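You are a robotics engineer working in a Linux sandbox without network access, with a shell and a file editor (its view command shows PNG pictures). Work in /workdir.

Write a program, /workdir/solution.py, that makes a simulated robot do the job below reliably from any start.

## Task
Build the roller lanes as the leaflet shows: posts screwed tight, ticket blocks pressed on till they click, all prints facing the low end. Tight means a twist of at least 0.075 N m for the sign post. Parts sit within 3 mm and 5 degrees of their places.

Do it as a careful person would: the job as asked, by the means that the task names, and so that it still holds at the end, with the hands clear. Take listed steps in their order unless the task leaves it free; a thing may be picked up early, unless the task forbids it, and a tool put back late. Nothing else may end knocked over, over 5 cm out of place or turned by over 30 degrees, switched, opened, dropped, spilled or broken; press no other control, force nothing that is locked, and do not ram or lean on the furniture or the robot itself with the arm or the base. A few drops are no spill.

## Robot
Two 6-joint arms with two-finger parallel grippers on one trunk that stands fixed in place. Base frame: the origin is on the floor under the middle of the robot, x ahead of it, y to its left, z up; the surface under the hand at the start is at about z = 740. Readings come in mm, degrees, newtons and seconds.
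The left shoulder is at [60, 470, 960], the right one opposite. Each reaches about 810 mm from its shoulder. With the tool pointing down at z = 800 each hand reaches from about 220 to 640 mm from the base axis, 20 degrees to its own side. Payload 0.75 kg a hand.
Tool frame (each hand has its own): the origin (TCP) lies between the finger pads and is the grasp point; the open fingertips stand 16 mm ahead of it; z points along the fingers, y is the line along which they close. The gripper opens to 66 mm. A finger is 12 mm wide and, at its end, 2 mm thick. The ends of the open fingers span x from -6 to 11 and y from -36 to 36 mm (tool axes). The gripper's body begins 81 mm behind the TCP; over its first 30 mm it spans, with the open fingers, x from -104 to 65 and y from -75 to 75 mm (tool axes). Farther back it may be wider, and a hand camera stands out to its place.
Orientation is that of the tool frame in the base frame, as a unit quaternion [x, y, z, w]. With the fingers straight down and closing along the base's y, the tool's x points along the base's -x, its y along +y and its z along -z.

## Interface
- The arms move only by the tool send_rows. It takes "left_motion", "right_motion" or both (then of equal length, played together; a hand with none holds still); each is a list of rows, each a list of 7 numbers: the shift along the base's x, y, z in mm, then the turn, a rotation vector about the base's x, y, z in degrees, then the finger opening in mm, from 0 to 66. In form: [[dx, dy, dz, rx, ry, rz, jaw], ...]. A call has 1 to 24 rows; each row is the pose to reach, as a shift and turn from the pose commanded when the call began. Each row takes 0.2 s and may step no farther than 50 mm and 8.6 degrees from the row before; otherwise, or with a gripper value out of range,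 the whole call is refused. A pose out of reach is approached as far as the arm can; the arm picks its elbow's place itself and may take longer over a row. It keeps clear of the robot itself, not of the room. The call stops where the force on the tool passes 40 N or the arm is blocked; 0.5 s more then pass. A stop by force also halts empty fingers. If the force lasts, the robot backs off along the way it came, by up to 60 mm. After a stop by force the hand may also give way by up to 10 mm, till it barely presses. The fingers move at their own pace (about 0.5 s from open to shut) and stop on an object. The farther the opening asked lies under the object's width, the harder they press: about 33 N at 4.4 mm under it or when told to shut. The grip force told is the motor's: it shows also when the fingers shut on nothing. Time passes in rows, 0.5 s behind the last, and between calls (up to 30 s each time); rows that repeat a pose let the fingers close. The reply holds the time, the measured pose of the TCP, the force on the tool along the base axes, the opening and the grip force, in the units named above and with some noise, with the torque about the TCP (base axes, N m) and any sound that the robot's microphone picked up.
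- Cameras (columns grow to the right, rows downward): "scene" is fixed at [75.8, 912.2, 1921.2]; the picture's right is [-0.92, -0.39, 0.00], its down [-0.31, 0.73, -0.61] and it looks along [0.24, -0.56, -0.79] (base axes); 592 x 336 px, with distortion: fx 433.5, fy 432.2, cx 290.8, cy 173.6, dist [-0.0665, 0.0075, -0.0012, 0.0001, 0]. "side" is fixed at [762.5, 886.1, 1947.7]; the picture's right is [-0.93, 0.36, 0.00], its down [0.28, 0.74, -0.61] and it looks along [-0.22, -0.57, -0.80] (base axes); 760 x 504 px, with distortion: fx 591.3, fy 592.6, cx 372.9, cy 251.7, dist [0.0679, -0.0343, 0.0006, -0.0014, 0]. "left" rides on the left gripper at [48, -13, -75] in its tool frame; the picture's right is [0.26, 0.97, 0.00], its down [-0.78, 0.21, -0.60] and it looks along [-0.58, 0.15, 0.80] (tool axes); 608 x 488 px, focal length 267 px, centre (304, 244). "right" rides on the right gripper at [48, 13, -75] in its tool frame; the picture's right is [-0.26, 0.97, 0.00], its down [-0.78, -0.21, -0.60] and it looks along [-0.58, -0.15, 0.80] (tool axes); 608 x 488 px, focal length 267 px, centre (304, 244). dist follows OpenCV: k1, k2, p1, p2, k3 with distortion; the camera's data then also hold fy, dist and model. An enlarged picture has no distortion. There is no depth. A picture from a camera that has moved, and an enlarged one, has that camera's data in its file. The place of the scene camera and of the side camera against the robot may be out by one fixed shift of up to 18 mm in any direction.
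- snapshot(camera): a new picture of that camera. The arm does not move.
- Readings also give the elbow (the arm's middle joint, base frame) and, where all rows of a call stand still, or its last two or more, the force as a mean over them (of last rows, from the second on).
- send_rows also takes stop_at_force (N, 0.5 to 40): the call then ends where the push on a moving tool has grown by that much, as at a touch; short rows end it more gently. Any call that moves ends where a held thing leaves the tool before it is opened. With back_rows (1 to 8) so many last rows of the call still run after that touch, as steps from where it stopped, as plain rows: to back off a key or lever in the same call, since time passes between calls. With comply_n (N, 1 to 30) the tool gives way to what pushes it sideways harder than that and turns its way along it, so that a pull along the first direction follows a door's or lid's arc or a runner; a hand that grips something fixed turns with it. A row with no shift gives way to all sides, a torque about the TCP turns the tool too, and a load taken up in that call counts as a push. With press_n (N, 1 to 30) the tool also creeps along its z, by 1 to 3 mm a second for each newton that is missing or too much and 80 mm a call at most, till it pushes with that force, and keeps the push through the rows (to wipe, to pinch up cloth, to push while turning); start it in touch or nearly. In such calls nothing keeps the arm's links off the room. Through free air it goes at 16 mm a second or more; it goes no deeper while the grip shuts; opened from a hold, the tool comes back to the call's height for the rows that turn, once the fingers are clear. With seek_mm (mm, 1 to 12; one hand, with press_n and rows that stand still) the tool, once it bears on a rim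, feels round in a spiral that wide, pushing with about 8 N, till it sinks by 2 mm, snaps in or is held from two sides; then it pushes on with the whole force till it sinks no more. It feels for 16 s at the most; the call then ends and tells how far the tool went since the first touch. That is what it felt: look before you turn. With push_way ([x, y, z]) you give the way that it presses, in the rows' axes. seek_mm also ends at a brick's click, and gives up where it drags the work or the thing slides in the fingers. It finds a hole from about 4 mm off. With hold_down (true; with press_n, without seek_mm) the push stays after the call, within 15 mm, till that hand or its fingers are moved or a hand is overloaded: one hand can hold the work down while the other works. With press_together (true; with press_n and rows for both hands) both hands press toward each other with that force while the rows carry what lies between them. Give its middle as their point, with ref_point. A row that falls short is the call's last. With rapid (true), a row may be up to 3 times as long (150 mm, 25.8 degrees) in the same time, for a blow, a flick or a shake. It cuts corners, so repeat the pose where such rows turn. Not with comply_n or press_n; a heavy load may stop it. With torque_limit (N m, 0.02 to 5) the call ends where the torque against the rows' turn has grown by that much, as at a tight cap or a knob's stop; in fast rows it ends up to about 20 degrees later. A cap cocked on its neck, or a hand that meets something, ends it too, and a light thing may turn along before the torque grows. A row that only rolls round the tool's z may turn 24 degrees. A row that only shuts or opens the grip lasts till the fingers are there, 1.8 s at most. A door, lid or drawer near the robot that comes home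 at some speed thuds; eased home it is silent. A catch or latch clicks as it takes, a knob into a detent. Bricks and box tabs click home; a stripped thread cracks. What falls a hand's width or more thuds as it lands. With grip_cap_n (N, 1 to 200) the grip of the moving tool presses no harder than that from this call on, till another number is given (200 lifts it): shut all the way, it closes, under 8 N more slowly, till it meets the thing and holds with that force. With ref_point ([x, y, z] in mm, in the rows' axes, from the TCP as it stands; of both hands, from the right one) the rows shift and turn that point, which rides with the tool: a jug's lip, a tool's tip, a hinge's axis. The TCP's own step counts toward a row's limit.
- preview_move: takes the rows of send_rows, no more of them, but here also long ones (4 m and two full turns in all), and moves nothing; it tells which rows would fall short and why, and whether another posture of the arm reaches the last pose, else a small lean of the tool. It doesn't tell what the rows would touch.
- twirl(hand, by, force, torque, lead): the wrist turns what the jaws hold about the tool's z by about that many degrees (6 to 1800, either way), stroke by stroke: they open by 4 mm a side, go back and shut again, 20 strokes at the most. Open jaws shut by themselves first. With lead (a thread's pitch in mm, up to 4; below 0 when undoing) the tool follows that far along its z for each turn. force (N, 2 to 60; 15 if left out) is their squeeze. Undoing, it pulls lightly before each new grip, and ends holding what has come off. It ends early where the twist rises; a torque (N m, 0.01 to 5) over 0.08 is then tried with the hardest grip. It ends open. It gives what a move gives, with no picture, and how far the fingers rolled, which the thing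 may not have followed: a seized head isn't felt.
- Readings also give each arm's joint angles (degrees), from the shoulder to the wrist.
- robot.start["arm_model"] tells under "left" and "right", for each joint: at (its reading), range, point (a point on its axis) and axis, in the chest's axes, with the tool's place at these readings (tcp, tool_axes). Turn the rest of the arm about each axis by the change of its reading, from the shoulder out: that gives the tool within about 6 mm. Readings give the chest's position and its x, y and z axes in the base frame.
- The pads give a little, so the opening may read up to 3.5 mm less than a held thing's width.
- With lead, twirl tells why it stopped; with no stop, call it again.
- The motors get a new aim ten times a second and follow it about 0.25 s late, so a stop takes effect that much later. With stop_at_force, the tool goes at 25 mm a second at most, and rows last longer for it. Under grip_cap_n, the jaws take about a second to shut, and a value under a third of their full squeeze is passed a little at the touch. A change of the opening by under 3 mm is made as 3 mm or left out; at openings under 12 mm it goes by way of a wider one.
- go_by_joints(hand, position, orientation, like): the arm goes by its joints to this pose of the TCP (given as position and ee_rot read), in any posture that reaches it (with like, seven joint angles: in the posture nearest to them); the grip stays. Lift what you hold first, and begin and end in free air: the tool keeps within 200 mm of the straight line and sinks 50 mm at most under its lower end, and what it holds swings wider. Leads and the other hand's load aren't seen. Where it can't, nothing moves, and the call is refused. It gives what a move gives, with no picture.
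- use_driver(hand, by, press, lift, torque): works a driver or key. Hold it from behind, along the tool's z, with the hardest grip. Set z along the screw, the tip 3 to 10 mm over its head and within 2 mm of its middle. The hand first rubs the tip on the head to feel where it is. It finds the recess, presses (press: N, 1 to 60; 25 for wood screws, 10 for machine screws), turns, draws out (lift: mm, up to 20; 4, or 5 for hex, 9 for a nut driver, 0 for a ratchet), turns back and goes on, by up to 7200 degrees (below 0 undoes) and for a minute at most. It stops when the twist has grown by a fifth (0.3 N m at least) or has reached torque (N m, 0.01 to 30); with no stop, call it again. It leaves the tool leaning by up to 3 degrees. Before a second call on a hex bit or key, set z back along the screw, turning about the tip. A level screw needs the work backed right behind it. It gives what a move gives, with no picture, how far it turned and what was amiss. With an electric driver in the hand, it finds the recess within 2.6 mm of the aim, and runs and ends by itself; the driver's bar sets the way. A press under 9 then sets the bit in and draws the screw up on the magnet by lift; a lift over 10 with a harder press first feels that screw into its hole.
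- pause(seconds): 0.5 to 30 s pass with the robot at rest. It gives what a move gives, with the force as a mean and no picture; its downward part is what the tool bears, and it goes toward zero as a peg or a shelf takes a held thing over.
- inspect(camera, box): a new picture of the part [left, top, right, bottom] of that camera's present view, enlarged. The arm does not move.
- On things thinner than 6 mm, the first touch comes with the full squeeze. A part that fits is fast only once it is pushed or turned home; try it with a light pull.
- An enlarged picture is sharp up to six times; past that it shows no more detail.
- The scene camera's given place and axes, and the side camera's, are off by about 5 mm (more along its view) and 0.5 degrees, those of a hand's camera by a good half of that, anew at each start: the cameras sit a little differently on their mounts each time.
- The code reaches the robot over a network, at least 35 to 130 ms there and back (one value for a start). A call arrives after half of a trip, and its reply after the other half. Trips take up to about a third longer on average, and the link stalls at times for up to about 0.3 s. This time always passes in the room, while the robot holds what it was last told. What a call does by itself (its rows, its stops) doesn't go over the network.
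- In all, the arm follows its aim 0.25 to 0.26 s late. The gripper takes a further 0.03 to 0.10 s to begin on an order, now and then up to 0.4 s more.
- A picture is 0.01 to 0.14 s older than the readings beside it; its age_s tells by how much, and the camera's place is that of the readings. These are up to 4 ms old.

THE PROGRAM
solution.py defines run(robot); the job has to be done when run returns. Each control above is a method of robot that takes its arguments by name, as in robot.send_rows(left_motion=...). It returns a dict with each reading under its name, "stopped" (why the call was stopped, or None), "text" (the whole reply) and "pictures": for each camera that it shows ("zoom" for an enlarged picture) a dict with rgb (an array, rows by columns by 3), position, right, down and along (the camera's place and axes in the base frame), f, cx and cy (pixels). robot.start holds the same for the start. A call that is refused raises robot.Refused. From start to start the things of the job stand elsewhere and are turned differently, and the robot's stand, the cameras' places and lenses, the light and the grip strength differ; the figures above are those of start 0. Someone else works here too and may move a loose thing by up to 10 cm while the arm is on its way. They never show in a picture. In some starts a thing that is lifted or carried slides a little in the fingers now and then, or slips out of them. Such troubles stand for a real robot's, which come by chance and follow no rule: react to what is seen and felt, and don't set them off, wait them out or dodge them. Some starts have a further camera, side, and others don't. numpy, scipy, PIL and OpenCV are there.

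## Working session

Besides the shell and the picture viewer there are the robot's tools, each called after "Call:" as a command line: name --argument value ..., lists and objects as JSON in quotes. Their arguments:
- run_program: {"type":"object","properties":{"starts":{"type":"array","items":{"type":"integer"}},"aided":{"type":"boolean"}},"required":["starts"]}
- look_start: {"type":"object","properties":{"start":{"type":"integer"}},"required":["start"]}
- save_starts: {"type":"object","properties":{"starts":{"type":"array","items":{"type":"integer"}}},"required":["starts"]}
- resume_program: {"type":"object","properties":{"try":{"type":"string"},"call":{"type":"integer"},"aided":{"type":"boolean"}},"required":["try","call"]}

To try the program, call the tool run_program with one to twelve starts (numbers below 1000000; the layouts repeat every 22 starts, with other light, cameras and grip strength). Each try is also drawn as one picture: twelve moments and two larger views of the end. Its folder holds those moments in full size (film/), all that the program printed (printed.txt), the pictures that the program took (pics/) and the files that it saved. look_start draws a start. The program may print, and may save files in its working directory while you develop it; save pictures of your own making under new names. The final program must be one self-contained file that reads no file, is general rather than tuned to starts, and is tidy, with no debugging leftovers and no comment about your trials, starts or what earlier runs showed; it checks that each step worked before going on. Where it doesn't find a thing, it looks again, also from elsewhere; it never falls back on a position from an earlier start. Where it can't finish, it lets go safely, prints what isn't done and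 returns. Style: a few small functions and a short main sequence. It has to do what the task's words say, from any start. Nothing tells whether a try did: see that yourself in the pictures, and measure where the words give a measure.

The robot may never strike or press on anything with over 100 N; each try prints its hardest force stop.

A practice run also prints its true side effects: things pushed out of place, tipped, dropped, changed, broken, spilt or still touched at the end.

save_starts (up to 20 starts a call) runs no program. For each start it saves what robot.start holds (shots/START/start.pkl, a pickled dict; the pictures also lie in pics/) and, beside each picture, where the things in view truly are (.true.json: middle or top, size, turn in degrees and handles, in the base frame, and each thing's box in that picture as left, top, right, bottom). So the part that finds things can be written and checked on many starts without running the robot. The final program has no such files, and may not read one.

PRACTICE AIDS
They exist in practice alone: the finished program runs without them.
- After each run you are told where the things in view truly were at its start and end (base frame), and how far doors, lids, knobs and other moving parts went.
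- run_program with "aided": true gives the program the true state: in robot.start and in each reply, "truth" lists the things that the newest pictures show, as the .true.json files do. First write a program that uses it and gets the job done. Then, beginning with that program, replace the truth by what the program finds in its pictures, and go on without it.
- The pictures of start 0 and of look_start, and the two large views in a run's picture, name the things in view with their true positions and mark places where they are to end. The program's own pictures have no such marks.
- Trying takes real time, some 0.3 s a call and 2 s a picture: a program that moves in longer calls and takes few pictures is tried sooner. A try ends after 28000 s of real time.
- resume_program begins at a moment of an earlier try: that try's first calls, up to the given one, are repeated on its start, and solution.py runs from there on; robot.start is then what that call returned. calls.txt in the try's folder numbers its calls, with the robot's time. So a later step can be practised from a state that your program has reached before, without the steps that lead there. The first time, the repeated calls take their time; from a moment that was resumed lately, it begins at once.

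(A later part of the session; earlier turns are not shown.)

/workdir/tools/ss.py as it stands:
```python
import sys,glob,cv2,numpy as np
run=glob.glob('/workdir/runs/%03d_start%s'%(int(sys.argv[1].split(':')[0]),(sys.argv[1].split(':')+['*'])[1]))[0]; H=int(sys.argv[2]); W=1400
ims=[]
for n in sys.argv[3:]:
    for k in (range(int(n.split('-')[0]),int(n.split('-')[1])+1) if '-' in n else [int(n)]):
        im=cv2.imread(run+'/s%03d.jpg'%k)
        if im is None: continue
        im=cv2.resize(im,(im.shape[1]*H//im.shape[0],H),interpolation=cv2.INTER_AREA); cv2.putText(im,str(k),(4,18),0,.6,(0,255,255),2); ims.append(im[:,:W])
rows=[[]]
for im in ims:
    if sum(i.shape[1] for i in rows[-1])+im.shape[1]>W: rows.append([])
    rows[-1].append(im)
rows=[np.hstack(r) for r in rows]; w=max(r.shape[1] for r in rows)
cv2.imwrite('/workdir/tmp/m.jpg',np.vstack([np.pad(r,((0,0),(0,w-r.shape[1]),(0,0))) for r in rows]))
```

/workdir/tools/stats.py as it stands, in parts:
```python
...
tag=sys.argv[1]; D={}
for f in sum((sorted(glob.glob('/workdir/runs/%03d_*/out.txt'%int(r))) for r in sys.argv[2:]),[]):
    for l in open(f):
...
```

Call:
run_program --starts '[2,3,5,9,12,18,19,33]' --aided true

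```text
start 2: the program ran to its end; ended at 979 s after 556 calls; force stops 2, the hardest at 41 N; side effects: lanes rail is still touched; lanes rail is still touched; picture: runs/032_start2/film.png
truly, at the start (base frame, mm): lane deck middle [530.0, -9.0, 756.0], turned -89.0 degrees; side rail middle [502.0, -182.0, 778.0], turned -89.0 degrees; side rail middle [503.0, -232.0, 778.0], turned -89.0 degrees; side rail middle [504.0, -282.0, 778.0], turned -89.0 degrees; roller middle [392.0, 352.0, 757.0], turned -90.0 degrees; roller middle [528.0, 459.0, 751.0], turned 5.0 degrees; roller middle [496.0, 352.0, 757.0], turned -90.0 degrees; roller middle [590.0, 293.0, 755.0], turned -177.0 degrees; roller middle [330.0, 387.0, 751.0], turned 74.0 degrees; roller middle [441.0, 178.0, 757.0], turned -97.0 degrees; roller middle [533.0, 188.0, 758.0], turned -55.0 degrees; roller middle [672.0, 181.0, 751.0], turned 62.0 degrees; front stop middle [421.0, -369.0, 774.0], turned -89.0 degrees; front stop middle [471.0, -367.0, 774.0], turned -89.0 degrees; header sign middle [405.0, -501.0, 765.0], turned -23.0 degrees; sign post middle [545.0, -341.0, 815.0], turned -89.0 degrees
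truly, at the end (base frame, mm): lane deck middle [412.0, -44.0, 756.0], turned -92.0 degrees; side rail middle [416.0, 52.0, 784.0], turned -92.0 degrees; side rail middle [412.0, -44.0, 784.0], turned -92.0 degrees; side rail middle [421.0, -32.0, 841.0], turned -90.0 degrees; roller middle [392.0, 352.0, 757.0], turned -90.0 degrees; roller middle [528.0, 459.0, 751.0], turned 5.0 degrees; roller middle [496.0, 352.0, 757.0], turned -90.0 degrees; roller middle [590.0, 293.0, 755.0], turned -177.0 degrees; roller middle [330.0, 387.0, 751.0], turned 74.0 degrees; roller middle [441.0, 178.0, 757.0], turned -97.0 degrees; roller middle [533.0, 188.0, 758.0], turned -55.0 degrees; roller middle [417.0, 612.0, 751.0], turned -121.0 degrees; front stop middle [421.0, -369.0, 774.0], turned -89.0 degrees; front stop middle [471.0, -368.0, 774.0], turned -89.0 degrees; header sign middle [405.0, -501.0, 765.0], turned -23.0 degrees; sign post middle [539.0, 0.0, 821.0], turned 13.0 degrees
GAVE UP

start 3: the program ran to its end; ended at 1925 s after 1153 calls; force stops 0; side effects: none; picture: runs/032_start3/film.png
truly, at the start (base frame, mm): lane deck middle [527.0, 7.0, 756.0], turned -95.0 degrees; side rail middle [429.0, -197.0, 778.0], turned -88.0 degrees; side rail middle [431.0, -247.0, 778.0], turned -88.0 degrees; side rail middle [432.0, -297.0, 778.0], turned -88.0 degrees; roller middle [344.0, 241.0, 754.0], turned -153.0 degrees; roller middle [444.0, 352.0, 757.0], turned -90.0 degrees; roller middle [404.0, 443.0, 754.0], turned -89.0 degrees; roller middle [575.0, 187.0, 756.0], turned 175.0 degrees; roller middle [458.0, 273.0, 757.0], turned 8.0 degrees; roller middle [668.0, 289.0, 751.0], turned -135.0 degrees; roller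 middle [306.0, 348.0, 751.0], turned -54.0 degrees; roller middle [527.0, 479.0, 751.0], turned -29.0 degrees; front stop middle [350.0, -385.0, 774.0], turned -88.0 degrees; front stop middle [400.0, -383.0, 774.0], turned -88.0 degrees; header sign middle [662.0, -200.0, 765.0], turned -6.0 degrees; sign post middle [474.0, -356.0, 815.0], turned -88.0 degrees
truly, at the end (base frame, mm): lane deck middle [416.0, 41.0, 756.0], turned -90.0 degrees; side rail middle [416.0, 41.0, 783.0], turned -91.0 degrees; side rail middle [415.0, -55.0, 783.0], turned -91.0 degrees; side rail middle [417.0, 137.0, 783.0], turned -91.0 degrees; roller middle [452.0, -8.0, 790.0], turned -90.0 degrees; roller middle [452.0, 88.0, 790.0], turned 89.0 degrees; roller middle [501.0, 87.0, 795.0], turned -91.0 degrees; roller middle [356.0, 90.0, 780.0], turned -91.0 degrees; roller middle [404.0, 89.0, 785.0], turned 90.0 degrees; roller middle [355.0, -7.0, 780.0], turned 89.0 degrees; roller middle [403.0, -8.0, 785.0], turned 89.0 degrees; roller middle [500.0, -9.0, 795.0], turned 89.0 degrees; front stop middle [322.0, -6.0, 797.0], turned -90.0 degrees; front stop middle [323.0, 91.0, 797.0], turned 89.0 degrees; header sign middle [540.0, 40.0, 886.0], turned -91.0 degrees; sign post middle [543.0, 88.0, 821.0], turned 20.0 degrees
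DONE 2

start 5: the program ran to its end; ended at 1039 s after 635 calls; force stops 0; side effects: none; picture: runs/032_start5/film.png
truly, at the start (base frame, mm): lane deck middle [503.0, 1.0, 756.0], turned 89.0 degrees; side rail middle [578.0, -180.0, 778.0], turned -106.0 degrees; side rail middle [564.0, -228.0, 778.0], turned -106.0 degrees; side rail middle [550.0, -276.0, 778.0], turned -106.0 degrees; roller middle [316.0, 353.0, 751.0], turned -113.0 degrees; roller middle [372.0, 495.0, 751.0], turned 23.0 degrees; roller middle [561.0, 459.0, 751.0], turned -51.0 degrees; roller middle [539.0, 335.0, 757.0], turned -90.0 degrees; roller middle [382.0, 211.0, 757.0], turned -90.0 degrees; roller middle [318.0, -95.0, 751.0], turned 111.0 degrees; roller middle [486.0, 211.0, 757.0], turned -90.0 degrees; roller middle [538.0, 211.0, 757.0], turned -90.0 degrees; front stop middle [444.0, -334.0, 774.0], turned -106.0 degrees; front stop middle [492.0, -348.0, 774.0], turned -106.0 degrees; header sign middle [538.0, -495.0, 765.0], turned -173.0 degrees; sign post middle [571.0, -345.0, 815.0], turned -106.0 degrees
truly, at the end (base frame, mm): lane deck middle [417.0, -6.0, 756.0], turned 90.0 degrees; side rail middle [436.0, -106.0, 769.0], turned -173.0 degrees; side rail middle [418.0, 90.0, 784.0], turned 90.0 degrees; side rail middle [417.0, -6.0, 784.0], turned 89.0 degrees; roller middle [316.0, 353.0, 751.0], turned -113.0 degrees; roller middle [372.0, 495.0, 751.0], turned 23.0 degrees; roller middle [561.0, 459.0, 751.0], turned -51.0 degrees; roller middle [539.0, 335.0, 757.0], turned -90.0 degrees; roller middle [382.0, 211.0, 757.0], turned -90.0 degrees; roller middle [444.0, -605.0, 751.0], turned 21.0 degrees;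 roller middle [486.0, 211.0, 757.0], turned -90.0 degrees; roller middle [538.0, 211.0, 757.0], turned -90.0 degrees; front stop middle [444.0, -334.0, 774.0], turned -106.0 degrees; front stop middle [492.0, -348.0, 774.0], turned -106.0 degrees; header sign middle [538.0, -495.0, 765.0], turned -173.0 degrees; sign post middle [291.0, 43.0, 821.0], turned -57.0 degrees
GAVE UP

start 9: the program ran to its end; ended at 1740 s after 1043 calls; force stops 0; side effects: none; picture: runs/032_start9/film.png
truly, at the start (base frame, mm): lane deck middle [438.0, 48.0, 756.0], turned -90.0 degrees; side rail middle [444.0, -136.0, 778.0], turned -90.0 degrees; side rail middle [445.0, -186.0, 778.0], turned -90.0 degrees; side rail middle [445.0, -236.0, 778.0], turned -90.0 degrees; roller middle [313.0, 392.0, 751.0], turned -107.0 degrees; roller middle [424.0, 541.0, 754.0], turned 100.0 degrees; roller middle [564.0, 232.0, 751.0], turned 95.0 degrees; roller middle [475.0, 335.0, 757.0], turned 84.0 degrees; roller middle [264.0, 228.0, 751.0], turned -95.0 degrees; roller middle [373.0, 273.0, 757.0], turned 65.0 degrees; roller middle [522.0, 476.0, 757.0], turned 176.0 degrees; roller middle [623.0, 258.0, 751.0], turned -112.0 degrees; front stop middle [361.0, -322.0, 774.0], turned -90.0 degrees; front stop middle [411.0, -321.0, 774.0], turned -90.0 degrees; header sign middle [692.0, -92.0, 765.0], turned 143.0 degrees; sign post middle [486.0, -296.0, 815.0], turned -90.0 degrees
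truly, at the end (base frame, mm): lane deck middle [409.0, 55.0, 756.0], turned -88.0 degrees; side rail middle [412.0, -41.0, 783.0], turned -88.0 degrees; side rail middle [409.0, 55.0, 783.0], turned -88.0 degrees; side rail middle [406.0, 151.0, 783.0], turned -88.0 degrees; roller middle [350.0, 6.0, 780.0], turned -88.0 degrees; roller middle [491.0, 105.0, 795.0], turned -89.0 degrees; roller middle [446.0, 7.0, 790.0], turned 92.0 degrees; roller middle [495.0, 9.0, 795.0], turned -88.0 degrees; roller middle [395.0, 101.0, 785.0], turned -88.0 degrees; roller middle [444.0, 104.0, 790.0], turned -88.0 degrees; roller middle [397.0, 5.0, 785.0], turned 92.0 degrees; roller middle [348.0, 101.0, 780.0], turned -88.0 degrees; front stop middle [313.0, 101.0, 797.0], turned 92.0 degrees; front stop middle [316.0, 4.0, 797.0], turned -88.0 degrees; header sign middle [533.0, 60.0, 886.0], turned -89.0 degrees; sign post middle [536.0, 11.0, 821.0], turned 3.0 degrees
DONE 0

start 12: the program ran to its end; ended at 517 s after 326 calls; force stops 0; side effects: none; picture: runs/032_start12/film.png
truly, at the start (base frame, mm): lane deck middle [579.0, 37.0, 756.0], turned -81.0 degrees; side rail middle [539.0, -160.0, 778.0], turned -93.0 degrees; side rail middle [536.0, -210.0, 778.0], turned -93.0 degrees; side rail middle [534.0, -260.0, 778.0], turned -93.0 degrees; roller middle [519.0, 287.0, 757.0], turned -99.0 degrees; roller middle [501.0, 470.0, 756.0], turned -103.0 degrees; roller middle [546.0, 402.0, 757.0], turned -90.0 degrees; roller middle [648.0, 512.0, 751.0], turned -36.0 degrees; roller middle [372.0, 363.0, 751.0], turned 134.0 degrees; roller middle [445.0, 222.0, 757.0], turned 21.0 degrees; roller middle [733.0, 235.0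, 751.0], turned -93.0 degrees; roller middle [598.0, 278.0, 757.0], turned -90.0 degrees; front stop middle [444.0, -341.0, 774.0], turned -93.0 degrees; front stop middle [494.0, -343.0, 774.0], turned -93.0 degrees; header sign middle [759.0, -295.0, 765.0], turned 88.0 degrees; sign post middle [570.0, -322.0, 815.0], turned -93.0 degrees
truly, at the end (base frame, mm): lane deck middle [479.0, 68.0, 756.0], turned -84.0 degrees; side rail middle [539.0, -160.0, 778.0], turned -93.0 degrees; side rail middle [536.0, -210.0, 778.0], turned -93.0 degrees; side rail middle [534.0, -260.0, 778.0], turned -93.0 degrees; roller middle [519.0, 287.0, 757.0], turned -99.0 degrees; roller middle [501.0, 470.0, 756.0], turned -103.0 degrees; roller middle [546.0, 402.0, 757.0], turned -90.0 degrees; roller middle [648.0, 512.0, 751.0], turned -36.0 degrees; roller middle [372.0, 363.0, 751.0], turned 134.0 degrees; roller middle [490.0, 687.0, 751.0], turned 156.0 degrees; roller middle [824.0, 229.0, 751.0], turned -89.0 degrees; roller middle [598.0, 278.0, 757.0], turned -90.0 degrees; front stop middle [444.0, -341.0, 774.0], turned -93.0 degrees; front stop middle [494.0, -343.0, 774.0], turned -93.0 degrees; header sign middle [830.0, -284.0, 752.0], turned 102.0 degrees; sign post middle [570.0, -322.0, 815.0], turned -93.0 degrees
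GAVE UP

start 18: the program ran to its end; ended at 1728 s after 968 calls; force stops 0; side effects: none; picture: runs/032_start18/film.png
truly, at the start (base frame, mm): lane deck middle [515.0, 10.0, 756.0], turned 102.0 degrees; side rail middle [474.0, -183.0, 778.0], turned -89.0 degrees; side rail middle [475.0, -233.0, 778.0], turned -89.0 degrees; side rail middle [477.0, -283.0, 778.0], turned -89.0 degrees; roller middle [392.0, 352.0, 757.0], turned -90.0 degrees; roller middle [387.0, 462.0, 751.0], turned 165.0 degrees; roller middle [526.0, 353.0, 757.0], turned 91.0 degrees; roller middle [469.0, 210.0, 757.0], turned 99.0 degrees; roller middle [318.0, 35.0, 751.0], turned -87.0 degrees; roller middle [317.0, 207.0, 751.0], turned -48.0 degrees; roller middle [311.0, 330.0, 751.0], turned -112.0 degrees; roller middle [619.0, 226.0, 751.0], turned 63.0 degrees; front stop middle [394.0, -370.0, 774.0], turned -89.0 degrees; front stop middle [444.0, -369.0, 774.0], turned -89.0 degrees; header sign middle [723.0, -318.0, 765.0], turned 33.0 degrees; sign post middle [518.0, -342.0, 815.0], turned -89.0 degrees
truly, at the end (base frame, mm): lane deck middle [419.0, -14.0, 756.0], turned 86.0 degrees; side rail middle [425.0, 82.0, 784.0], turned 86.0 degrees; side rail middle [419.0, -14.0, 783.0], turned 86.0 degrees; side rail middle [413.0, -110.0, 784.0], turned 86.0 degrees; roller middle [387.0, 36.0, 790.0], turned 86.0 degrees; roller middle [428.0, -63.0, 785.0], turned -94.0 degrees; roller middle [435.0, 33.0, 785.0], turned 86.0 degrees; roller middle [476.0, -67.0, 780.0], turned 86.0 degrees; roller middle [338.0, 38.0, 795.0], turned 86.0 degrees; roller middle [482.0, 31.0, 780.0], turned 86.0 degrees; roller middle [379.0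, -61.0, 790.0], turned 86.0 degrees; roller middle [333.0, -58.0, 795.0], turned -94.0 degrees; front stop middle [394.0, -370.0, 774.0], turned -89.0 degrees; front stop middle [444.0, -369.0, 774.0], turned -89.0 degrees; header sign middle [723.0, -318.0, 765.0], turned 33.0 degrees; sign post middle [297.0, 42.0, 821.0], turned -49.0 degrees
GAVE UP

start 19: the program ran to its end; ended at 1914 s after 1153 calls; force stops 0; side effects: none; picture: runs/032_start19/film.png
truly, at the start (base frame, mm): lane deck middle [489.0, -122.0, 756.0], turned -86.0 degrees; side rail middle [484.0, -292.0, 778.0], turned -88.0 degrees; side rail middle [486.0, -342.0, 778.0], turned -88.0 degrees; side rail middle [488.0, -392.0, 778.0], turned -88.0 degrees; roller middle [338.0, 300.0, 751.0], turned 91.0 degrees; roller middle [667.0, 213.0, 751.0], turned 176.0 degrees; roller middle [484.0, 319.0, 756.0], turned -116.0 degrees; roller middle [311.0, 268.0, 751.0], turned -98.0 degrees; roller middle [452.0, 12.0, 751.0], turned -155.0 degrees; roller middle [305.0, 113.0, 751.0], turned -57.0 degrees; roller middle [679.0, 141.0, 751.0], turned 153.0 degrees; roller middle [575.0, 314.0, 756.0], turned 36.0 degrees; front stop middle [406.0, -480.0, 774.0], turned -88.0 degrees; front stop middle [456.0, -478.0, 774.0], turned -88.0 degrees; header sign middle [569.0, -617.0, 765.0], turned 157.0 degrees; sign post middle [530.0, -450.0, 815.0], turned -88.0 degrees
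truly, at the end (base frame, mm): lane deck middle [460.0, -130.0, 756.0], turned -88.0 degrees; side rail middle [465.0, -226.0, 784.0], turned -88.0 degrees; side rail middle [461.0, -130.0, 783.0], turned -88.0 degrees; side rail middle [456.0, -34.0, 784.0], turned -88.0 degrees; roller middle [399.0, -85.0, 780.0], turned -87.0 degrees; roller middle [447.0, -83.0, 785.0], turned 93.0 degrees; roller middle [450.0, -177.0, 785.0], turned 93.0 degrees; roller middle [402.0, -180.0, 780.0], turned -87.0 degrees; roller middle [494.0, -82.0, 790.0], turned 93.0 degrees; roller middle [546.0, -174.0, 795.0], turned 93.0 degrees; roller middle [542.0, -78.0, 795.0], turned 93.0 degrees; roller middle [499.0, -175.0, 790.0], turned -88.0 degrees; front stop middle [364.0, -84.0, 797.0], turned 92.0 degrees; front stop middle [368.0, -179.0, 796.0], turned 92.0 degrees; header sign middle [585.0, -125.0, 886.0], turned -88.0 degrees; sign post middle [588.0, -173.0, 821.0], turned -11.0 degrees
DONE 2

start 33: the program ran to its end; ended at 1870 s after 1129 calls; force stops 0; side effects: none; picture: runs/032_start33/film.png
truly, at the start (base frame, mm): lane deck middle [521.0, 101.0, 756.0], turned -1.0 degrees; side rail middle [522.0, -103.0, 778.0], turned -103.0 degrees; side rail middle [511.0, -152.0, 778.0], turned -103.0 degrees; side rail middle [499.0, -201.0, 778.0], turned -103.0 degrees; roller middle [339.0, 515.0, 754.0], turned 170.0 degrees; roller middle [320.0, 372.0, 751.0], turned 95.0 degrees; roller middle [482.0, 552.0, 751.0], turned -19.0 degrees; roller middle [548.0, 452.0, 757.0], turned -90.0 degrees; roller middle [360.0, 143.0, 751.0], turned 84.0 degrees; roller middle [444.0, 328.0, 757.0], turned -90.0 degrees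; roller middle [637.0, 549.0, 751.0], turned 154.0 degrees; roller middle [667.0, 279.0, 751.0], turned -94.0 degrees; front stop middle [397.0, -264.0, 774.0], turned -103.0 degrees; front stop middle [446.0, -275.0, 774.0], turned -103.0 degrees; header sign middle [326.0, -271.0, 765.0], turned -93.0 degrees; sign post middle [524.0, -268.0, 815.0], turned -103.0 degrees
truly, at the end (base frame, mm): lane deck middle [461.0, 102.0, 756.0], turned -1.0 degrees; side rail middle [557.0, 100.0, 783.0], turned -2.0 degrees; side rail middle [461.0, 102.0, 783.0], turned -1.0 degrees; side rail middle [365.0, 105.0, 783.0], turned -1.0 degrees; roller middle [415.0, 187.0, 795.0], turned -1.0 degrees; roller middle [411.0, 91.0, 785.0], turned -1.0 degrees; roller middle [510.0, 137.0, 790.0], turned 178.0 degrees; roller middle [507.0, 41.0, 780.0], turned -2.0 degrees; roller middle [413.0, 139.0, 790.0], turned -1.0 degrees; roller middle [512.0, 185.0, 795.0], turned 178.0 degrees; roller middle [508.0, 89.0, 785.0], turned 178.0 degrees; roller middle [412.0, 44.0, 780.0], turned -1.0 degrees; front stop middle [412.0, 10.0, 797.0], turned -1.0 degrees; front stop middle [507.0, 8.0, 797.0], turned -2.0 degrees; header sign middle [464.0, 225.0, 886.0], turned -1.0 degrees; sign post middle [416.0, 229.0, 821.0], turned 47.0 degrees
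DONE 0
```

```bash
cd /workdir && grep -n "TROUBLE\|DONE\|GAVE\|pulled\|^spot" runs/032*/out.txt | sed 's/runs\/032_//; s/\/out.txt//' | cut -c1-230
```

```text
start12:14:spot inf 2.694037819769423 [577.55  42.99 761.     0.     0.   -81.08] [477.55  78.99 761.     0.     0.   -81.08]
start12:50:  pulled [ -48. -127.    0.] [-32.  12.   0.] [546.46  52.21 761.     0.     0.   -82.16] 73.97721700849132
start12:61:  pulled [ -48. -127.    0.] [-36.  12.   0.] [514.25  62.53 761.     0.     0.   -82.84] 40.42488429112043
start12:72:  pulled [ -48. -127.    0.] [-40.  12.   0.] [476.61  72.5  761.     0.     0.   -83.21] 8.327262735322298
start12:91:TROUBLE the fingers missed the roller [('build', 1842), ('make_room', 1791), ('move_aside', 1505), ('pick', 1371), ('close_on', 1357)]
start12:104:spot 1.5688720846050916 -0.43112791539490836 [476.58  73.06 761.     0.     0.   -83.33] [476.58  73.06 761.     0.     0.   -83.33]
start12:110:TROUBLE the fingers missed the header [('build', 1842), ('make_room', 1791), ('move_aside', 1505), ('pick', 1371), ('close_on', 1357)]
start12:123:spot 1.580829647118284 -0.4191703528817159 [477.25  73.6  761.     0.     0.   -83.33] [477.25  73.6  761.     0.     0.   -83.33]
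start12:124:TROUBLE the roller is out of reach [('build', 1842), ('make_room', 1791), ('move_aside', 1508), ('move_aside', 1511)]
start12:128:GAVE UP
start18:14:spot inf 3.011251247446319 [509.64  10.84 761.     0.     0.   101.71] [409.64  -1.16 761.     0.     0.    90.  ]
start18:36:  pulled [-48. 126.   0.] [-36.   4.   0.] [478.66   6.78 761.     0.     0.    97.25] 71.78854958210758
start18:47:  pulled [-48. 126.   0.] [-36.   4.   0.] [447.37   2.25 761.     0.     0.    92.97] 38.59197314027627
start18:58:  pulled [-48. 126.   0.] [-40.   0.   0.] [410.69  -4.89 761.     0.     0.    89.83] 3.8922595467265726
start18:453:TROUBLE the orange block lay badly [('build', 1849), ('install', 1562)]
start18:478:TROUBLE the orange block lay badly [('build', 1849), ('install', 1562)]
start18:503:TROUBLE the orange block lay badly [('build', 1849), ('install', 1562)]
start18:507:GAVE UP
start19:14:spot 3.3486195191875536 1.3486195191875536 [ 492.51 -126.68  761.      0.      0.    -86.41] [ 492.51 -126.68  761.      0.      0.    -86.41]
start19:48:TROUBLE the yellow block is out of reach [('build', 1842), ('make_room', 1791), ('move_aside', 1509), ('move_aside', 1509), ('move_aside', 1511)]
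start19:61:spot 3.412276697007107 1.3985133509500214 [ 492.3  -126.68  761.      0.      0.    -86.39] [ 464.3  -138.68  761.     -0.     -0.    -90.  ]
start19:72:  pulled [  48. -127.    0.] [-32.  -4.   0.] [ 463.11 -134.46  761.      0.      0.    -88.13] 6.640093389669719
start19:84:TROUBLE the roller is out of reach [('build', 1842), ('make_room', 1791), ('move_aside', 1508), ('move_aside', 1511)]
start19:97:spot 1.248166361706047 -0.751833638293953 [ 464.28 -134.72  761.      0.      0.    -88.21] [ 464.28 -134.72  761.      0.      0.    -88.21]
start19:633:DONE troubles 2
start2:14:spot inf 2.6338437179334173 [527.37 -11.27 761.     0.     0.   -89.92] [409.37 -35.27 761.     0.     0.   -90.  ]
start2:25:  pulled [  48. -127.    0.] [-40.  -8.   0.] [491.47 -19.81 761.    -0.    -0.   -91.41] 83.60981460504473
start2:37:  pulled [  48. -127.    0.] [-40. -12.   0.] [452.86 -32.27 761.    -0.    -0.   -92.25] 43.944895710622276
start2:49:  pulled [  48. -127.    0.] [-40. -12.   0.] [409.44 -43.11 761.    -0.    -0.   -92.95] 10.954531121561542
start2:206:TROUBLE the right arm was stopped: stopped in row 1 (right hand): the held thing left the tool; the commanded pose is now the measured one [('build', 1849), ('install', 1565), ('insert', 1435), ('lower', 1410), ('line',
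start2:232:TROUBLE the right arm was stopped: stopped in row 5 (right hand): the force on the tool passed its limit at 41 N (the readings are from after the stop); the commanded pose is now the measured one [('build', 1849), ('ins
start2:276:TROUBLE the right arm was stopped: stopped in row 6 (right hand): the force on the tool passed its limit at 40 N (the readings are from after the stop); the commanded pose is now the measured one [('build', 1849), ('ins
start2:280:GAVE UP
start3:14:spot inf 2.563975723115148 [526.94   8.84 761.    -0.    -0.   -94.79] [414.94  44.84 761.     0.     0.   -90.  ]
start3:36:  pulled [ -48. -127.    0.] [-40.   8.   0.] [489.23  19.11 761.    -0.    -0.   -92.85] 78.91933232408068
start3:47:  pulled [ -48. -127.    0.] [-40.   8.   0.] [453.24  29.54 761.    -0.    -0.   -91.11] 41.33078751310924
start3:59:  pulled [ -48. -127.    0.] [-40.  12.   0.] [414.06  41.95 761.    -0.    -0.   -90.33] 3.093755890798342
start3:586:TROUBLE the fingers missed the header [('build', 1849), ('install', 1565), ('ready', 1539), ('hand_over', 1389), ('close_on', 1357)]
start3:600:TROUBLE the fingers missed the header [('build', 1849), ('install', 1565), ('ready', 1539), ('hand_over', 1389), ('close_on', 1357)]
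start3:638:DONE troubles 2
start33:14:spot inf 1.8176685718085281 [517.72 104.07 761.     0.     0.    -1.04] [453.72 104.07 761.     0.     0.    -1.04]
start33:37:  pulled [ -48. -127.    0.] [-24.  -4.   0.] [505.1   96.81 761.     0.     0.    -5.75] 52.74236699408057
start33:48:  pulled [-48. 126.   0.] [-24.   4.   0.] [492.96 102.64 761.     0.     0.    -1.1 ] 39.27009927831369
start33:60:  pulled [-48. 126.   0.] [-32.   8.   0.] [476.39 112.85 761.     0.     0.     6.05] 29.33147821982279
start33:72:  pulled [ -48. -127.    0.] [-36.  -4.   0.] [457.5  104.28 761.     0.     0.    -1.23] 3.8111444560095036
start33:640:DONE troubles 0
start5:14:spot inf 3.342241134253716 [508.06  -3.38 761.     0.     0.    88.04] [420.06  -3.38 761.     0.     0.    90.  ]
start5:36:  pulled [ 48. 126.   0.] [-44.   0.   0.] [467.53   2.85 761.     0.     0.    91.31] 47.98243113745244
start5:48:  pulled [-48. 126.   0.] [-24.  -4.   0.] [444.29  -2.33 761.     0.     0.    89.91] 24.24886404628
start5:59:  pulled [-48. 126.   0.] [-24.  -4.   0.] [422.9   -7.74 761.     0.     0.    89.05] 5.577400181703253
start5:149:TROUBLE the right arm was stopped: stopped in row 11 (right hand): the held thing left the tool; the commanded pose is now the measured one [('build', 1849), ('install', 1565), ('ready', 1539), ('hand_over', 1385), ('go
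start5:254:TROUBLE a rail is missing [('build', 1849), ('install', 1554)]
start5:268:TROUBLE a rail is missing [('build', 1849), ('install', 1554)]
start5:282:TROUBLE a rail is missing [('build', 1849), ('install', 1554)]
start5:286:GAVE UP
start9:14:spot 4.301479297856443 1.3357346659974563 [435.3   49.67 761.     0.     0.   -89.47] [401.3   49.67 761.     0.     0.   -89.47]
start9:37:  pulled [ -48. -127.    0.] [-32.   4.   0.] [405.62  56.97 761.     0.     0.   -87.76] 9.225390437426526
start9:607:DONE troubles 0
```

```bash
cd /workdir && sed -n '186,240p' runs/032_start2/out.txt | grep -v "locate" | cut -c1-210; echo; sed -n '138,170p;236,258p' runs/032_start5/out.txt | grep -v "stage"| cut -c1-210
```

```text
    stage -3.0 [ 0.29 -1.48 -5.82] [0.3 0.9 2.1]
  lowered [-0.3  -1.74 -1.42] F [-2.4 -6.8 12.9] M [0.05, 0.05, 0.0] w 15.4 32.6  
  fixture deck 1 0.74 245 [-0.39  0.73  1.94 -0.2   0.12  0.11] [0.1  0.15 0.34 0.26 0.13 0.08]
    [s034]
  seat rail 0.89 230 [-0.48  0.15  0.34  0.24  0.78  0.01] [0.12 0.15 0.3  0.31 0.2  0.07]
    [s035]
  AUDIT deck [0.84 1.66 0.   0.   0.   0.81] [('side rail', [-96.0, 1.0, 23.0], 0.0, 0)]
== call 440 clock 798.3 real 690 rail
plan rail [ 497.93 -233.48  783.75] 0.4 right [0 0] [   0.    -33.5    27.   -127.28  127.28    0.  ]
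  fixture holder 1 0.83 718 [ 0.71 -0.73  1.74  0.32 -0.   -0.07] [0.05 0.06 0.12 0.05 0.06 0.03]
    [s036]
  at grip [-0.27 -0.03 -0.72]
  shut F [2.9 2.8 8.1] M [-0.19, 0.37, -0.09] w 15.4 33.6  
  lifted F [ 0.6  1.1 -7.2] M [0.16, -0.17, 0.0] w 15.4 33.2  
insert right 0.3
  held rail 0.63 327 [-0.36 -0.3   0.31 -0.29 -0.15 -0.4 ] [0.03 0.03 0.06 0.07 0.1  0.05]
    [s037]
  fixture deck 1 0.89 214 [ 0.7  -1.42  1.96 -0.04  0.04 -0.23] [0.1  0.1  0.13 0.13 0.11 0.06]
    [s038]
    <456> stopped in row 1 (right hand): the held thing left the tool; the commanded pose is now the measured one
TROUBLE the right arm was stopped: stopped in row 1 (right hand): the held thing left the tool; the commanded pose is now the measured one [('build', 1849), ('install', 1565), ('insert', 1435), ('lower', 1410),
    [s039]
    [s040]
  CENSUS 16 [('side rail', [412.0, -44.0, 784.0], 'deck', [0.0, 3.0, 23.0], -92.0, 0, 43), ('header sign', [405.0, -501.0, 765.0], 'deck', [457.0, 20.0, 4.0], -23.0, 0, 9)]
  CENSUS 16 [('side rail', [412.0, -44.0, 784.0], 'deck', [-1.0, 4.0, 23.0], -92.0, 0, 96), ('side rail', [504.0, -282.0, 778.0], 'deck', [232.0, 107.0, 17.0], -89.0, 0, 10), ('header sign', [405.0, -501.0, 765
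== call 492 clock 879.1 real 747 stock
plan rail [ 496.67 -285.21  783.75] 0.6 right [0 0] [  0.   -38.5   27.   127.28 127.28  -0.  ]
  fixture holder 1 0.84 416 [-1.53  1.31  0.51  0.11 -0.21  0.04] [0.04 0.13 0.15 0.09 0.04 0.04]
    [s041]
  at grip [0.47 0.12 1.55]
  shut F [3.7 1.6 5.2] M [-0.06, 0.3, 0.02] w 15.4 33.3  
  lifted F [-0.6 -0.1 -6.1] M [0.1, -0.21, 0.04] w 15.4 32.9  
insert right 0.2
  held rail 0.74 421 [ 0.28 -0.63 -0.5  -1.44 -1.87  0.03] [0.05 0.03 0.07 0.07 0.08 0.05]
    [s042]
  fixture deck 1 0.94 211 [-1.64  1.7   1.51 -0.14  0.07  0.05] [0.16 0.11 0.11 0.14 0.12 0.07]
    [s043]
    <508> stops so far: 1, the hardest at 41 N | stopped in row 5 (right hand): the force on the tool passed its limit at 41 N (the readings are from after the stop); the commanded pose is now the measured one
TROUBLE the right arm was stopped: stopped in row 5 (right hand): the force on the tool passed its limit at 41 N (the readings are from after the stop); the commanded pose is now the measured one [('build', 184
    [s044]
    [s045]
  CENSUS 16 [('side rail', [412.0, -42.0, 784.0], 'deck', [-1.0, 2.0, 23.0], -92.0, 3, 53), ('header sign', [405.0, -501.0, 765.0], 'deck', [458.0, 18.0, 4.0], -23.0, 0, 10)]
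    <512> stops so far: 1, the hardest at 41 N
    <513> stops so far: 1, the hardest at 41 N
    <514> stops so far: 1, the hardest at 41 N
    <515> stops so far: 1, the hardest at 41 N
    <516> stops so far: 1, the hardest at 41 N

    [s023]
  AUDIT deck [1.81 4.99 0.   0.   0.   0.93] [('sign post', [49.0, 126.0, 60.0], 213.0, 0)]
== call 362 clock 636.5 real 546 post
plan rail [ 579.93 -185.49  783.75] 5.3 right [0 0] [   0.    -82.67   45.08 -110.4  -110.4   -29.58]
  fixture holder 1 0.87 489 [-0.93  0.94  0.39 -0.2  -0.02 -0.08] [0.06 0.08 0.16 0.09 0.09 0.04]
    [s024]
  at grip [0.04 0.31 0.35]
  shut F [-3.9 -3.5  3.3] M [-0.27, 0.13, -0.17] w 15.2 33.2  
  lifted F [-0.6 -0.1 -6.3] M [0.24, -0.02, 0.19] w 15.2 32.8  
hand over inf 1.7781980288020862 [ 350.    -15.    985.   -115.14  -96.62  -30.46] [   0.     16.67   30.08  110.4  -110.4    29.58]
    <376> stopped in row 11 (right hand): the held thing left the tool; the commanded pose is now the measured one
TROUBLE the right arm was stopped: stopped in row 11 (right hand): the held thing left the tool; the commanded pose is now the measured one [('build', 1849), ('install', 1565), ('ready', 1539), ('hand_over', 13
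    [s025]
    [s026]
  CENSUS 16 [('side rail', [435.0, -106.0, 769.0], 'deck', [-98.0, -15.0, 8.0], -100.0, 90, 183), ('roller', [316.0, 353.0, 751.0], 'deck', [359.0, 112.0, -10.0], -113.0, 0, 9), ('roller', [372.0, 495.0, 751.0]
  locate deck [0.88 0.55 0.47]
  locate mat [1.16]
  locate holder [1.08]
  locate yellow block [1.16]
  locate orange block [1.12]
  locate header [0.93]
  locate roller [1.02 1.05 1.08 1.06 1.04 0.97 1.03 1.  ]
  locate rail []
  CENSUS 16 [('side rail', [435.0, -106.0, 769.0], 'deck', [-97.0, -14.0, 8.0], -100.0, 90, 183), ('roller', [316.0, 353.0, 751.0], 'deck', [360.0, 112.0, -10.0], -113.0, 0, 9), ('roller', [372.0, 495.0, 751.0]
== call 412 clock 719.9 real 606 stock
plan rail [ 565.03 -234.03  783.75] 5.3 right [0 0] [  -0.    -78.33   47.58 -110.4   110.4    29.58]
  fixture holder 1 0.82 623 [-1.09  0.6   0.12 -0.12 -0.2  -0.14] [0.08 0.11 0.16 0.05 0.06 0.04]
    [s027]
  at grip [-0.36 -0.24  0.28]
  shut F [-5.4 -3.3  4.5] M [-0.34, 0.12, -0.18] w 15.2 32.9  
  lifted F [ 0.1 -0.2 -7.8] M [0.21, -0.02, 0.15] w 15.2 33.0  
hand over inf 1.6908312954418396 [ 270.    -15.    985.   -106.82  127.31   51.6 ] [   0.     16.67   30.08  110.4  -110.4    29.58]
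  part rail 0.81 258 [-1.63  0.13 -0.33 -0.14  0.16 -0.04] [0.09 0.06 0.13 0.15 0.17 0.09]
  shut F [4.6 0.3 3.6] M [-0.16, 0.17, -0.06] w 15.2 33.2  
  lifted F [-0.5  0.4 -6.1] M [0.04, -0.25, 0.03] w 15.2 32.8  
insert right 0.4
  held rail 0.82 344 [-0.01  0.24 -0.35  0.05 -0.37 -0.08] [0.05 0.03 0.08 0.06 0.08 0.05]
    [s046]
  fixture deck 2 0.69 364 [ 0.98  0.01  1.12  0.02  0.07 -0.2 ] [0.05 0.07 0.09 0.04 0.04 0.03]
    [s047]
  over [0.09 0.12 0.43] [ 0.02 -0.06  0.05]
  lowered [ 0.33 -0.74 -0.13] F [ 1.1 -0.5 17.4] M [0.34, 0.0, 0.08] w 15.2 33.2  
  fixture deck 1 0.76 367 [-0.23  0.26  0.75  0.11 -0.04  0.  ] [0.05 0.11 0.12 0.09 0.08 0.04]
    [s048]
  seat rail 0.86 244 [ 0.02  0.41  0.32 -0.19  0.05  0.05] [0.1  0.39 0.51 0.27 0.17 0.06]
    [s049]
  AUDIT deck [2.36 5.35 0.   0.   0.   1.22] [('side rail', [-100.0, -19.0, 8.0], 97.0, 90), ('side rail', [96.0, -1.0, 23.0], 0.0, 0), ('side rail', [0.0, 0.0, 23.0], -1.0, 0)]
== call 562 clock 931.5 real 776 rail
TROUBLE a rail is missing [('build', 1849), ('install', 1554)]
    [s050]
    [s051]
  CENSUS 16 [('side rail', [436.0, -106.0, 769.0], 'deck', [-97.0, -16.0, 8.0], -173.0, 90, 100), ('roller', [316.0, 353.0, 751.0], 'deck', [359.0, 114.0, -10.0], -113.0, 0, 9), ('roller', [372.0, 495.0, 751.0]
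  locate deck [0.91]
```

```bash
cd /workdir && sed -n '73,94p;104,112p' runs/032_start12/out.txt | grep -v "locate\|stage" | cut -c1-190; echo; sed -n '428,470p' runs/032_start18/out.txt | grep -v "stage\|locate\|^    \[s" | cut -c1-190; echo; sed -n '572,602p' runs/032_start3/out.txt | grep -v "stage\|locate" | cut -c1-170; cd tools; python3 ss.py 32:12 300 $(grep -B8 "missed the roller" ../runs/032_start12/out.txt | grep -o "\[s0[0-9]*" | tr -d '[s' | tail -1 | sed 's/^0*//')-25 >/dev/null
```

```text
plan orange block [706.96 389.29 748.35] 3.8 left [  0 -20] [ -15.5    15.     16.     -0.    127.28 -127.28]
  part orange block 0.94 113 [-0.42  0.61 -0.64 -0.54 -0.55  1.37] [0.18 0.14 0.5  0.6  0.52 0.26]
    [s010]
  at grip [-0.06 -0.32 -0.71]
  shut F [-16.7   3.    3.8] M [-0.09, -0.17, 0.01] w 33.4 33.0  
  lifted F [10.9 -2.4 -5.2] M [-0.04, -0.21, -0.01] w 32.3 33.1  
  held orange block 0.61 63 [-0.26  0.06  1.8  -0.05  0.52 -0.23] [0.28 0.16 0.59 0.72 0.85 0.24]
    [s011]
insert left 0.2
  over [-0.18  0.27 -0.39] [-0.1   0.15 -0.03]
  lowered [-0.38  0.04 -2.04] F [-2.1 -0.2 11.3] M [-0.15, 0.4, -0.05] w 32.3 33.1  
plan roller [729.35 241.88 750.42] 5.5 left [  0 -20] [   4.72    3.2    11.95   -1.94 -168.62   22.2 ]
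  part roller 0.86 82 [0.05 2.9  0.64 0.04 0.04 0.93] [0.12 0.28 0.47 1.49 0.98 0.59]
    [s012]
  at grip [-1.17  0.26 -3.12]
  shut F [-13.    4.9   3.9] M [-0.11, -0.16, 0.01] w 0.0 24.9  
TROUBLE the fingers missed the roller [('build', 1842), ('make_room', 1791), ('move_aside', 1505), ('pick', 1371), ('close_on', 1357)]
    [s013]
    [s014]
  CENSUS 16 [('roller', [501.0, 470.0, 756.0], 'deck', [-392.0, 71.0, -5.0], -103.0, 9, 9), ('roller', [546.0, 402.0, 757.0], 'deck', [-319.0, 108.0, -4.0], -90.0, 0, 9), ('roller', [648.0, 
spot 1.5688720846050916 -0.43112791539490836 [476.58  73.06 761.     0.     0.   -83.33] [476.58  73.06 761.     0.     0.   -83.33]
plan header [ 757.41 -287.77  767.19] 7.6 right [ 15 -44] [-47.5 -12.   49.    0.  180.    0. ]
  part header 0.72 194 [ 0.28 -1.26  3.79  1.57  0.67 -0.57] [0.17 0.27 0.33 0.41 0.21 0.16]
    [s015]
  at grip [-0.21 -0.84 -0.53]
  shut F [-7.1 -2.5  9. ] M [-0.12, 0.44, 0.04] w 9.3 32.3  
TROUBLE the fingers missed the header [('build', 1842), ('make_room', 1791), ('move_aside', 1505), ('pick', 1371), ('close_on', 1357)]
    [s016]
    [s017]

  seat yellow block 0.95 89 [ 0.3   0.16 -0.57 -0.97  0.14 -0.17] [0.35 0.17 0.54 0.38 0.36 0.22]
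  AUDIT deck [-0.3  -5.68  0.    0.    0.   -0.24] []
== call 798 clock 1367.4 real 1069 yellow block
  part orange block 0.84 207 [ 1.06  1.8   0.02  0.67 -0.41 -1.4 ] [0.06 0.21 0.21 0.15 0.29 0.28]
  marks [ 2.  0. -2.  0.]
plan orange block [671.54 327.05 748.59] 5.8 left [-15   8] [  22.37   10.4    16.    -10.68 -122.05  122.05]
  part orange block 0.85 100 [-0.02 -0.97 -0.39 -0.6  -0.19  0.26] [0.1  0.09 0.37 0.54 1.07 0.26]
  at grip [ 0.55 -0.22 -1.85]
  shut F [-12.1   3.8   4.9] M [0.1, 0.21, 0.06] w 31.3 25.8  
  lifted F [-2.9  0.8 -5.1] M [-0.1, -0.17, -0.02] w 31.3 26.1  
  held orange block 0.95 110 [-2.1  -0.34 -1.62 -0.05  1.44  1.25] [0.12 0.11 0.24 0.67 0.59 0.17]
hand over inf 1.0597252699596182 [ 270.     15.    985.     23.46 -133.07   53.88] [-15.5   0.   32.    0.  180.    0. ]
  part orange block 0.81 84 [ 1.75 -6.84  6.55 -0.23 -1.01  2.1 ] [0.2  0.74 0.69 0.36 0.36 0.35]
  at grip [ 0.01 -0.19  0.91]
  shut F [ 1.4 -0.7  3.5] M [-0.05, 0.12, 0.13] w 17.1 25.8  
  has it F [ 1.4 -0.7  3.5] M [-0.05, 0.12, 0.13] w 17.1 25.8  
insert right 0.2
  over [-0.33 -0.44  0.2 ] [0.1  0.27 0.01]
  lowered [-0.69 -0.39 -7.54] F [-3.8 -0.6  8.7] M [0.12, 0.29, -0.02] w 17.1 26.3  
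TROUBLE the orange block lay badly [('build', 1849), ('install', 1562)]
  CENSUS 16 []
  CENSUS 16 []
== call 875 clock 1527.9 real 1215 stock
  part orange block 0.78 275 [-1.13  0.81 -2.52  0.04 -1.32 -1.59] [0.09 0.21 0.22 0.13 0.18 0.19]
  marks [ 2.  0. -2.  0.]
plan orange block [ 480.19 -512.24  752.59] 0.4 right [0 0] [  -2.5    0.    27.  -180.     0.     0. ]
  part orange block 0.72 118 [-0.01 -1.96  0.53 -0.37  0.44  0.77] [0.13 0.1  0.51 0.35 0.38 0.21]
  at grip [ 1.34 -0.15  1.33]

  part header 1.00 182 [-0.04  2.24 -1.89  1.34 -0.36 -0.37] [0.34 0.33 0.34 0.19 0.39 0.38]
    [s115]
  marks [ 1.   -0.49]
plan header [ 661.86 -197.32  763.74] 8.8 right [0 0] [ -4.17 -12.    36.21 173.87  -0.    46.59]
  part header 0.83 229 [ 1.81 -1.53 -0.93 -0.06  0.01  0.32] [0.66 0.1  0.65 0.11 0.54 0.09]
    [s116]
  at grip [-0.63  0.25  0.73]
  shut F [-15.1  -7.6   2.9] M [0.03, -0.28, 0.12] w 3.2 33.4  
  lifted F [14.1  8.2 -5.5] M [0.16, -0.13, 0.06] w 3.2 33.0  
hand over inf 5.734181521916808 [350.   -15.   985.   -93.53 -54.    -0.  ] [  45.77    0.54   25.    -20.53 -116.4   116.4 ]
  part header 0.89 119 [-5.51  2.07 10.05 11.3   0.85  3.42] [0.6  0.61 0.82 0.58 0.69 0.5 ]
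    [s117]
  at grip [-1.71 -0.61  0.65]
  shut F [-8.3 10.6  0.1] M [-0.17, -0.32, -0.18] w 15.0 33.0  
TROUBLE the fingers missed the header [('build', 1849), ('install', 1565), ('ready', 1539), ('hand_over', 1389), ('close_on', 1357)]
    [s118]
    [s119]
  CENSUS 16 [('header sign', [351.0, -18.0, 993.0], 'deck', [61.0, -64.0, 232.0], 67.0, 62, 16)]
  CENSUS 16 []
== call 1056 clock 1760.0 real 1462 stock
hand over inf 5.732694158595503 [350.   -15.   985.   -93.53 -54.    -0.  ] [  45.77    0.54   25.    -20.53 -116.4   116.4 ]
  part header 0.86 126 [ 2.44  1.56 11.55 11.48  0.21  2.51] [0.7  0.53 0.64 0.53 0.6  0.46]
    [s120]
  at grip [ 0.37  0.16 -0.89]
  shut F [-4.3  5.8  0.6] M [-0.03, 0.01, -0.17] w 14.4 32.9  
TROUBLE the fingers missed the header [('build', 1849), ('install', 1565), ('ready', 1539), ('hand_over', 1389), ('close_on', 1357)]
    [s121]
    [s122][ WARN:0@0.028] global loadsave.cpp:275 findDecoder imread_('/workdir/runs/032_start12/s020.jpg'): can't open/read file: check file path/integrity
[ WARN:0@0.028] global loadsave.cpp:275 findDecoder imread_('/workdir/runs/032_start12/s021.jpg'): can't open/read file: check file path/integrity
[ WARN:0@0.028] global loadsave.cpp:275 findDecoder imread_('/workdir/runs/032_start12/s022.jpg'): can't open/read file: check file path/integrity
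[ WARN:0@0.028] global loadsave.cpp:275 findDecoder imread_('/workdir/runs/032_start12/s023.jpg'): can't open/read file: check file path/integrity
[ WARN:0@0.028] global loadsave.cpp:275 findDecoder imread_('/workdir/runs/032_start12/s024.jpg'): can't open/read file: check file path/integrity
[ WARN:0@0.028] global loadsave.cpp:275 findDecoder imread_('/workdir/runs/032_start12/s025.jpg'): can't open/read file: check file path/integrity
```

```bash
cd /workdir/tools && python3 ss.py 32:12 260 12 13 15 17 && cp ../tmp/m.jpg ../tmp/a.jpg && python3 ss.py 32:3 260 116 117 119 120 && python3 -c "
import cv2,numpy as np
a,b=cv2.imread('../tmp/a.jpg'),cv2.imread('../tmp/m.jpg'); w=max(a.shape[1],b.shape[1])
cv2.imwrite('../tmp/m.jpg',np.vstack([np.pad(x,((0,0),(0,w-x.shape[1]),(0,0))) for x in (a,b)]))"
```

```text
(no output)
```

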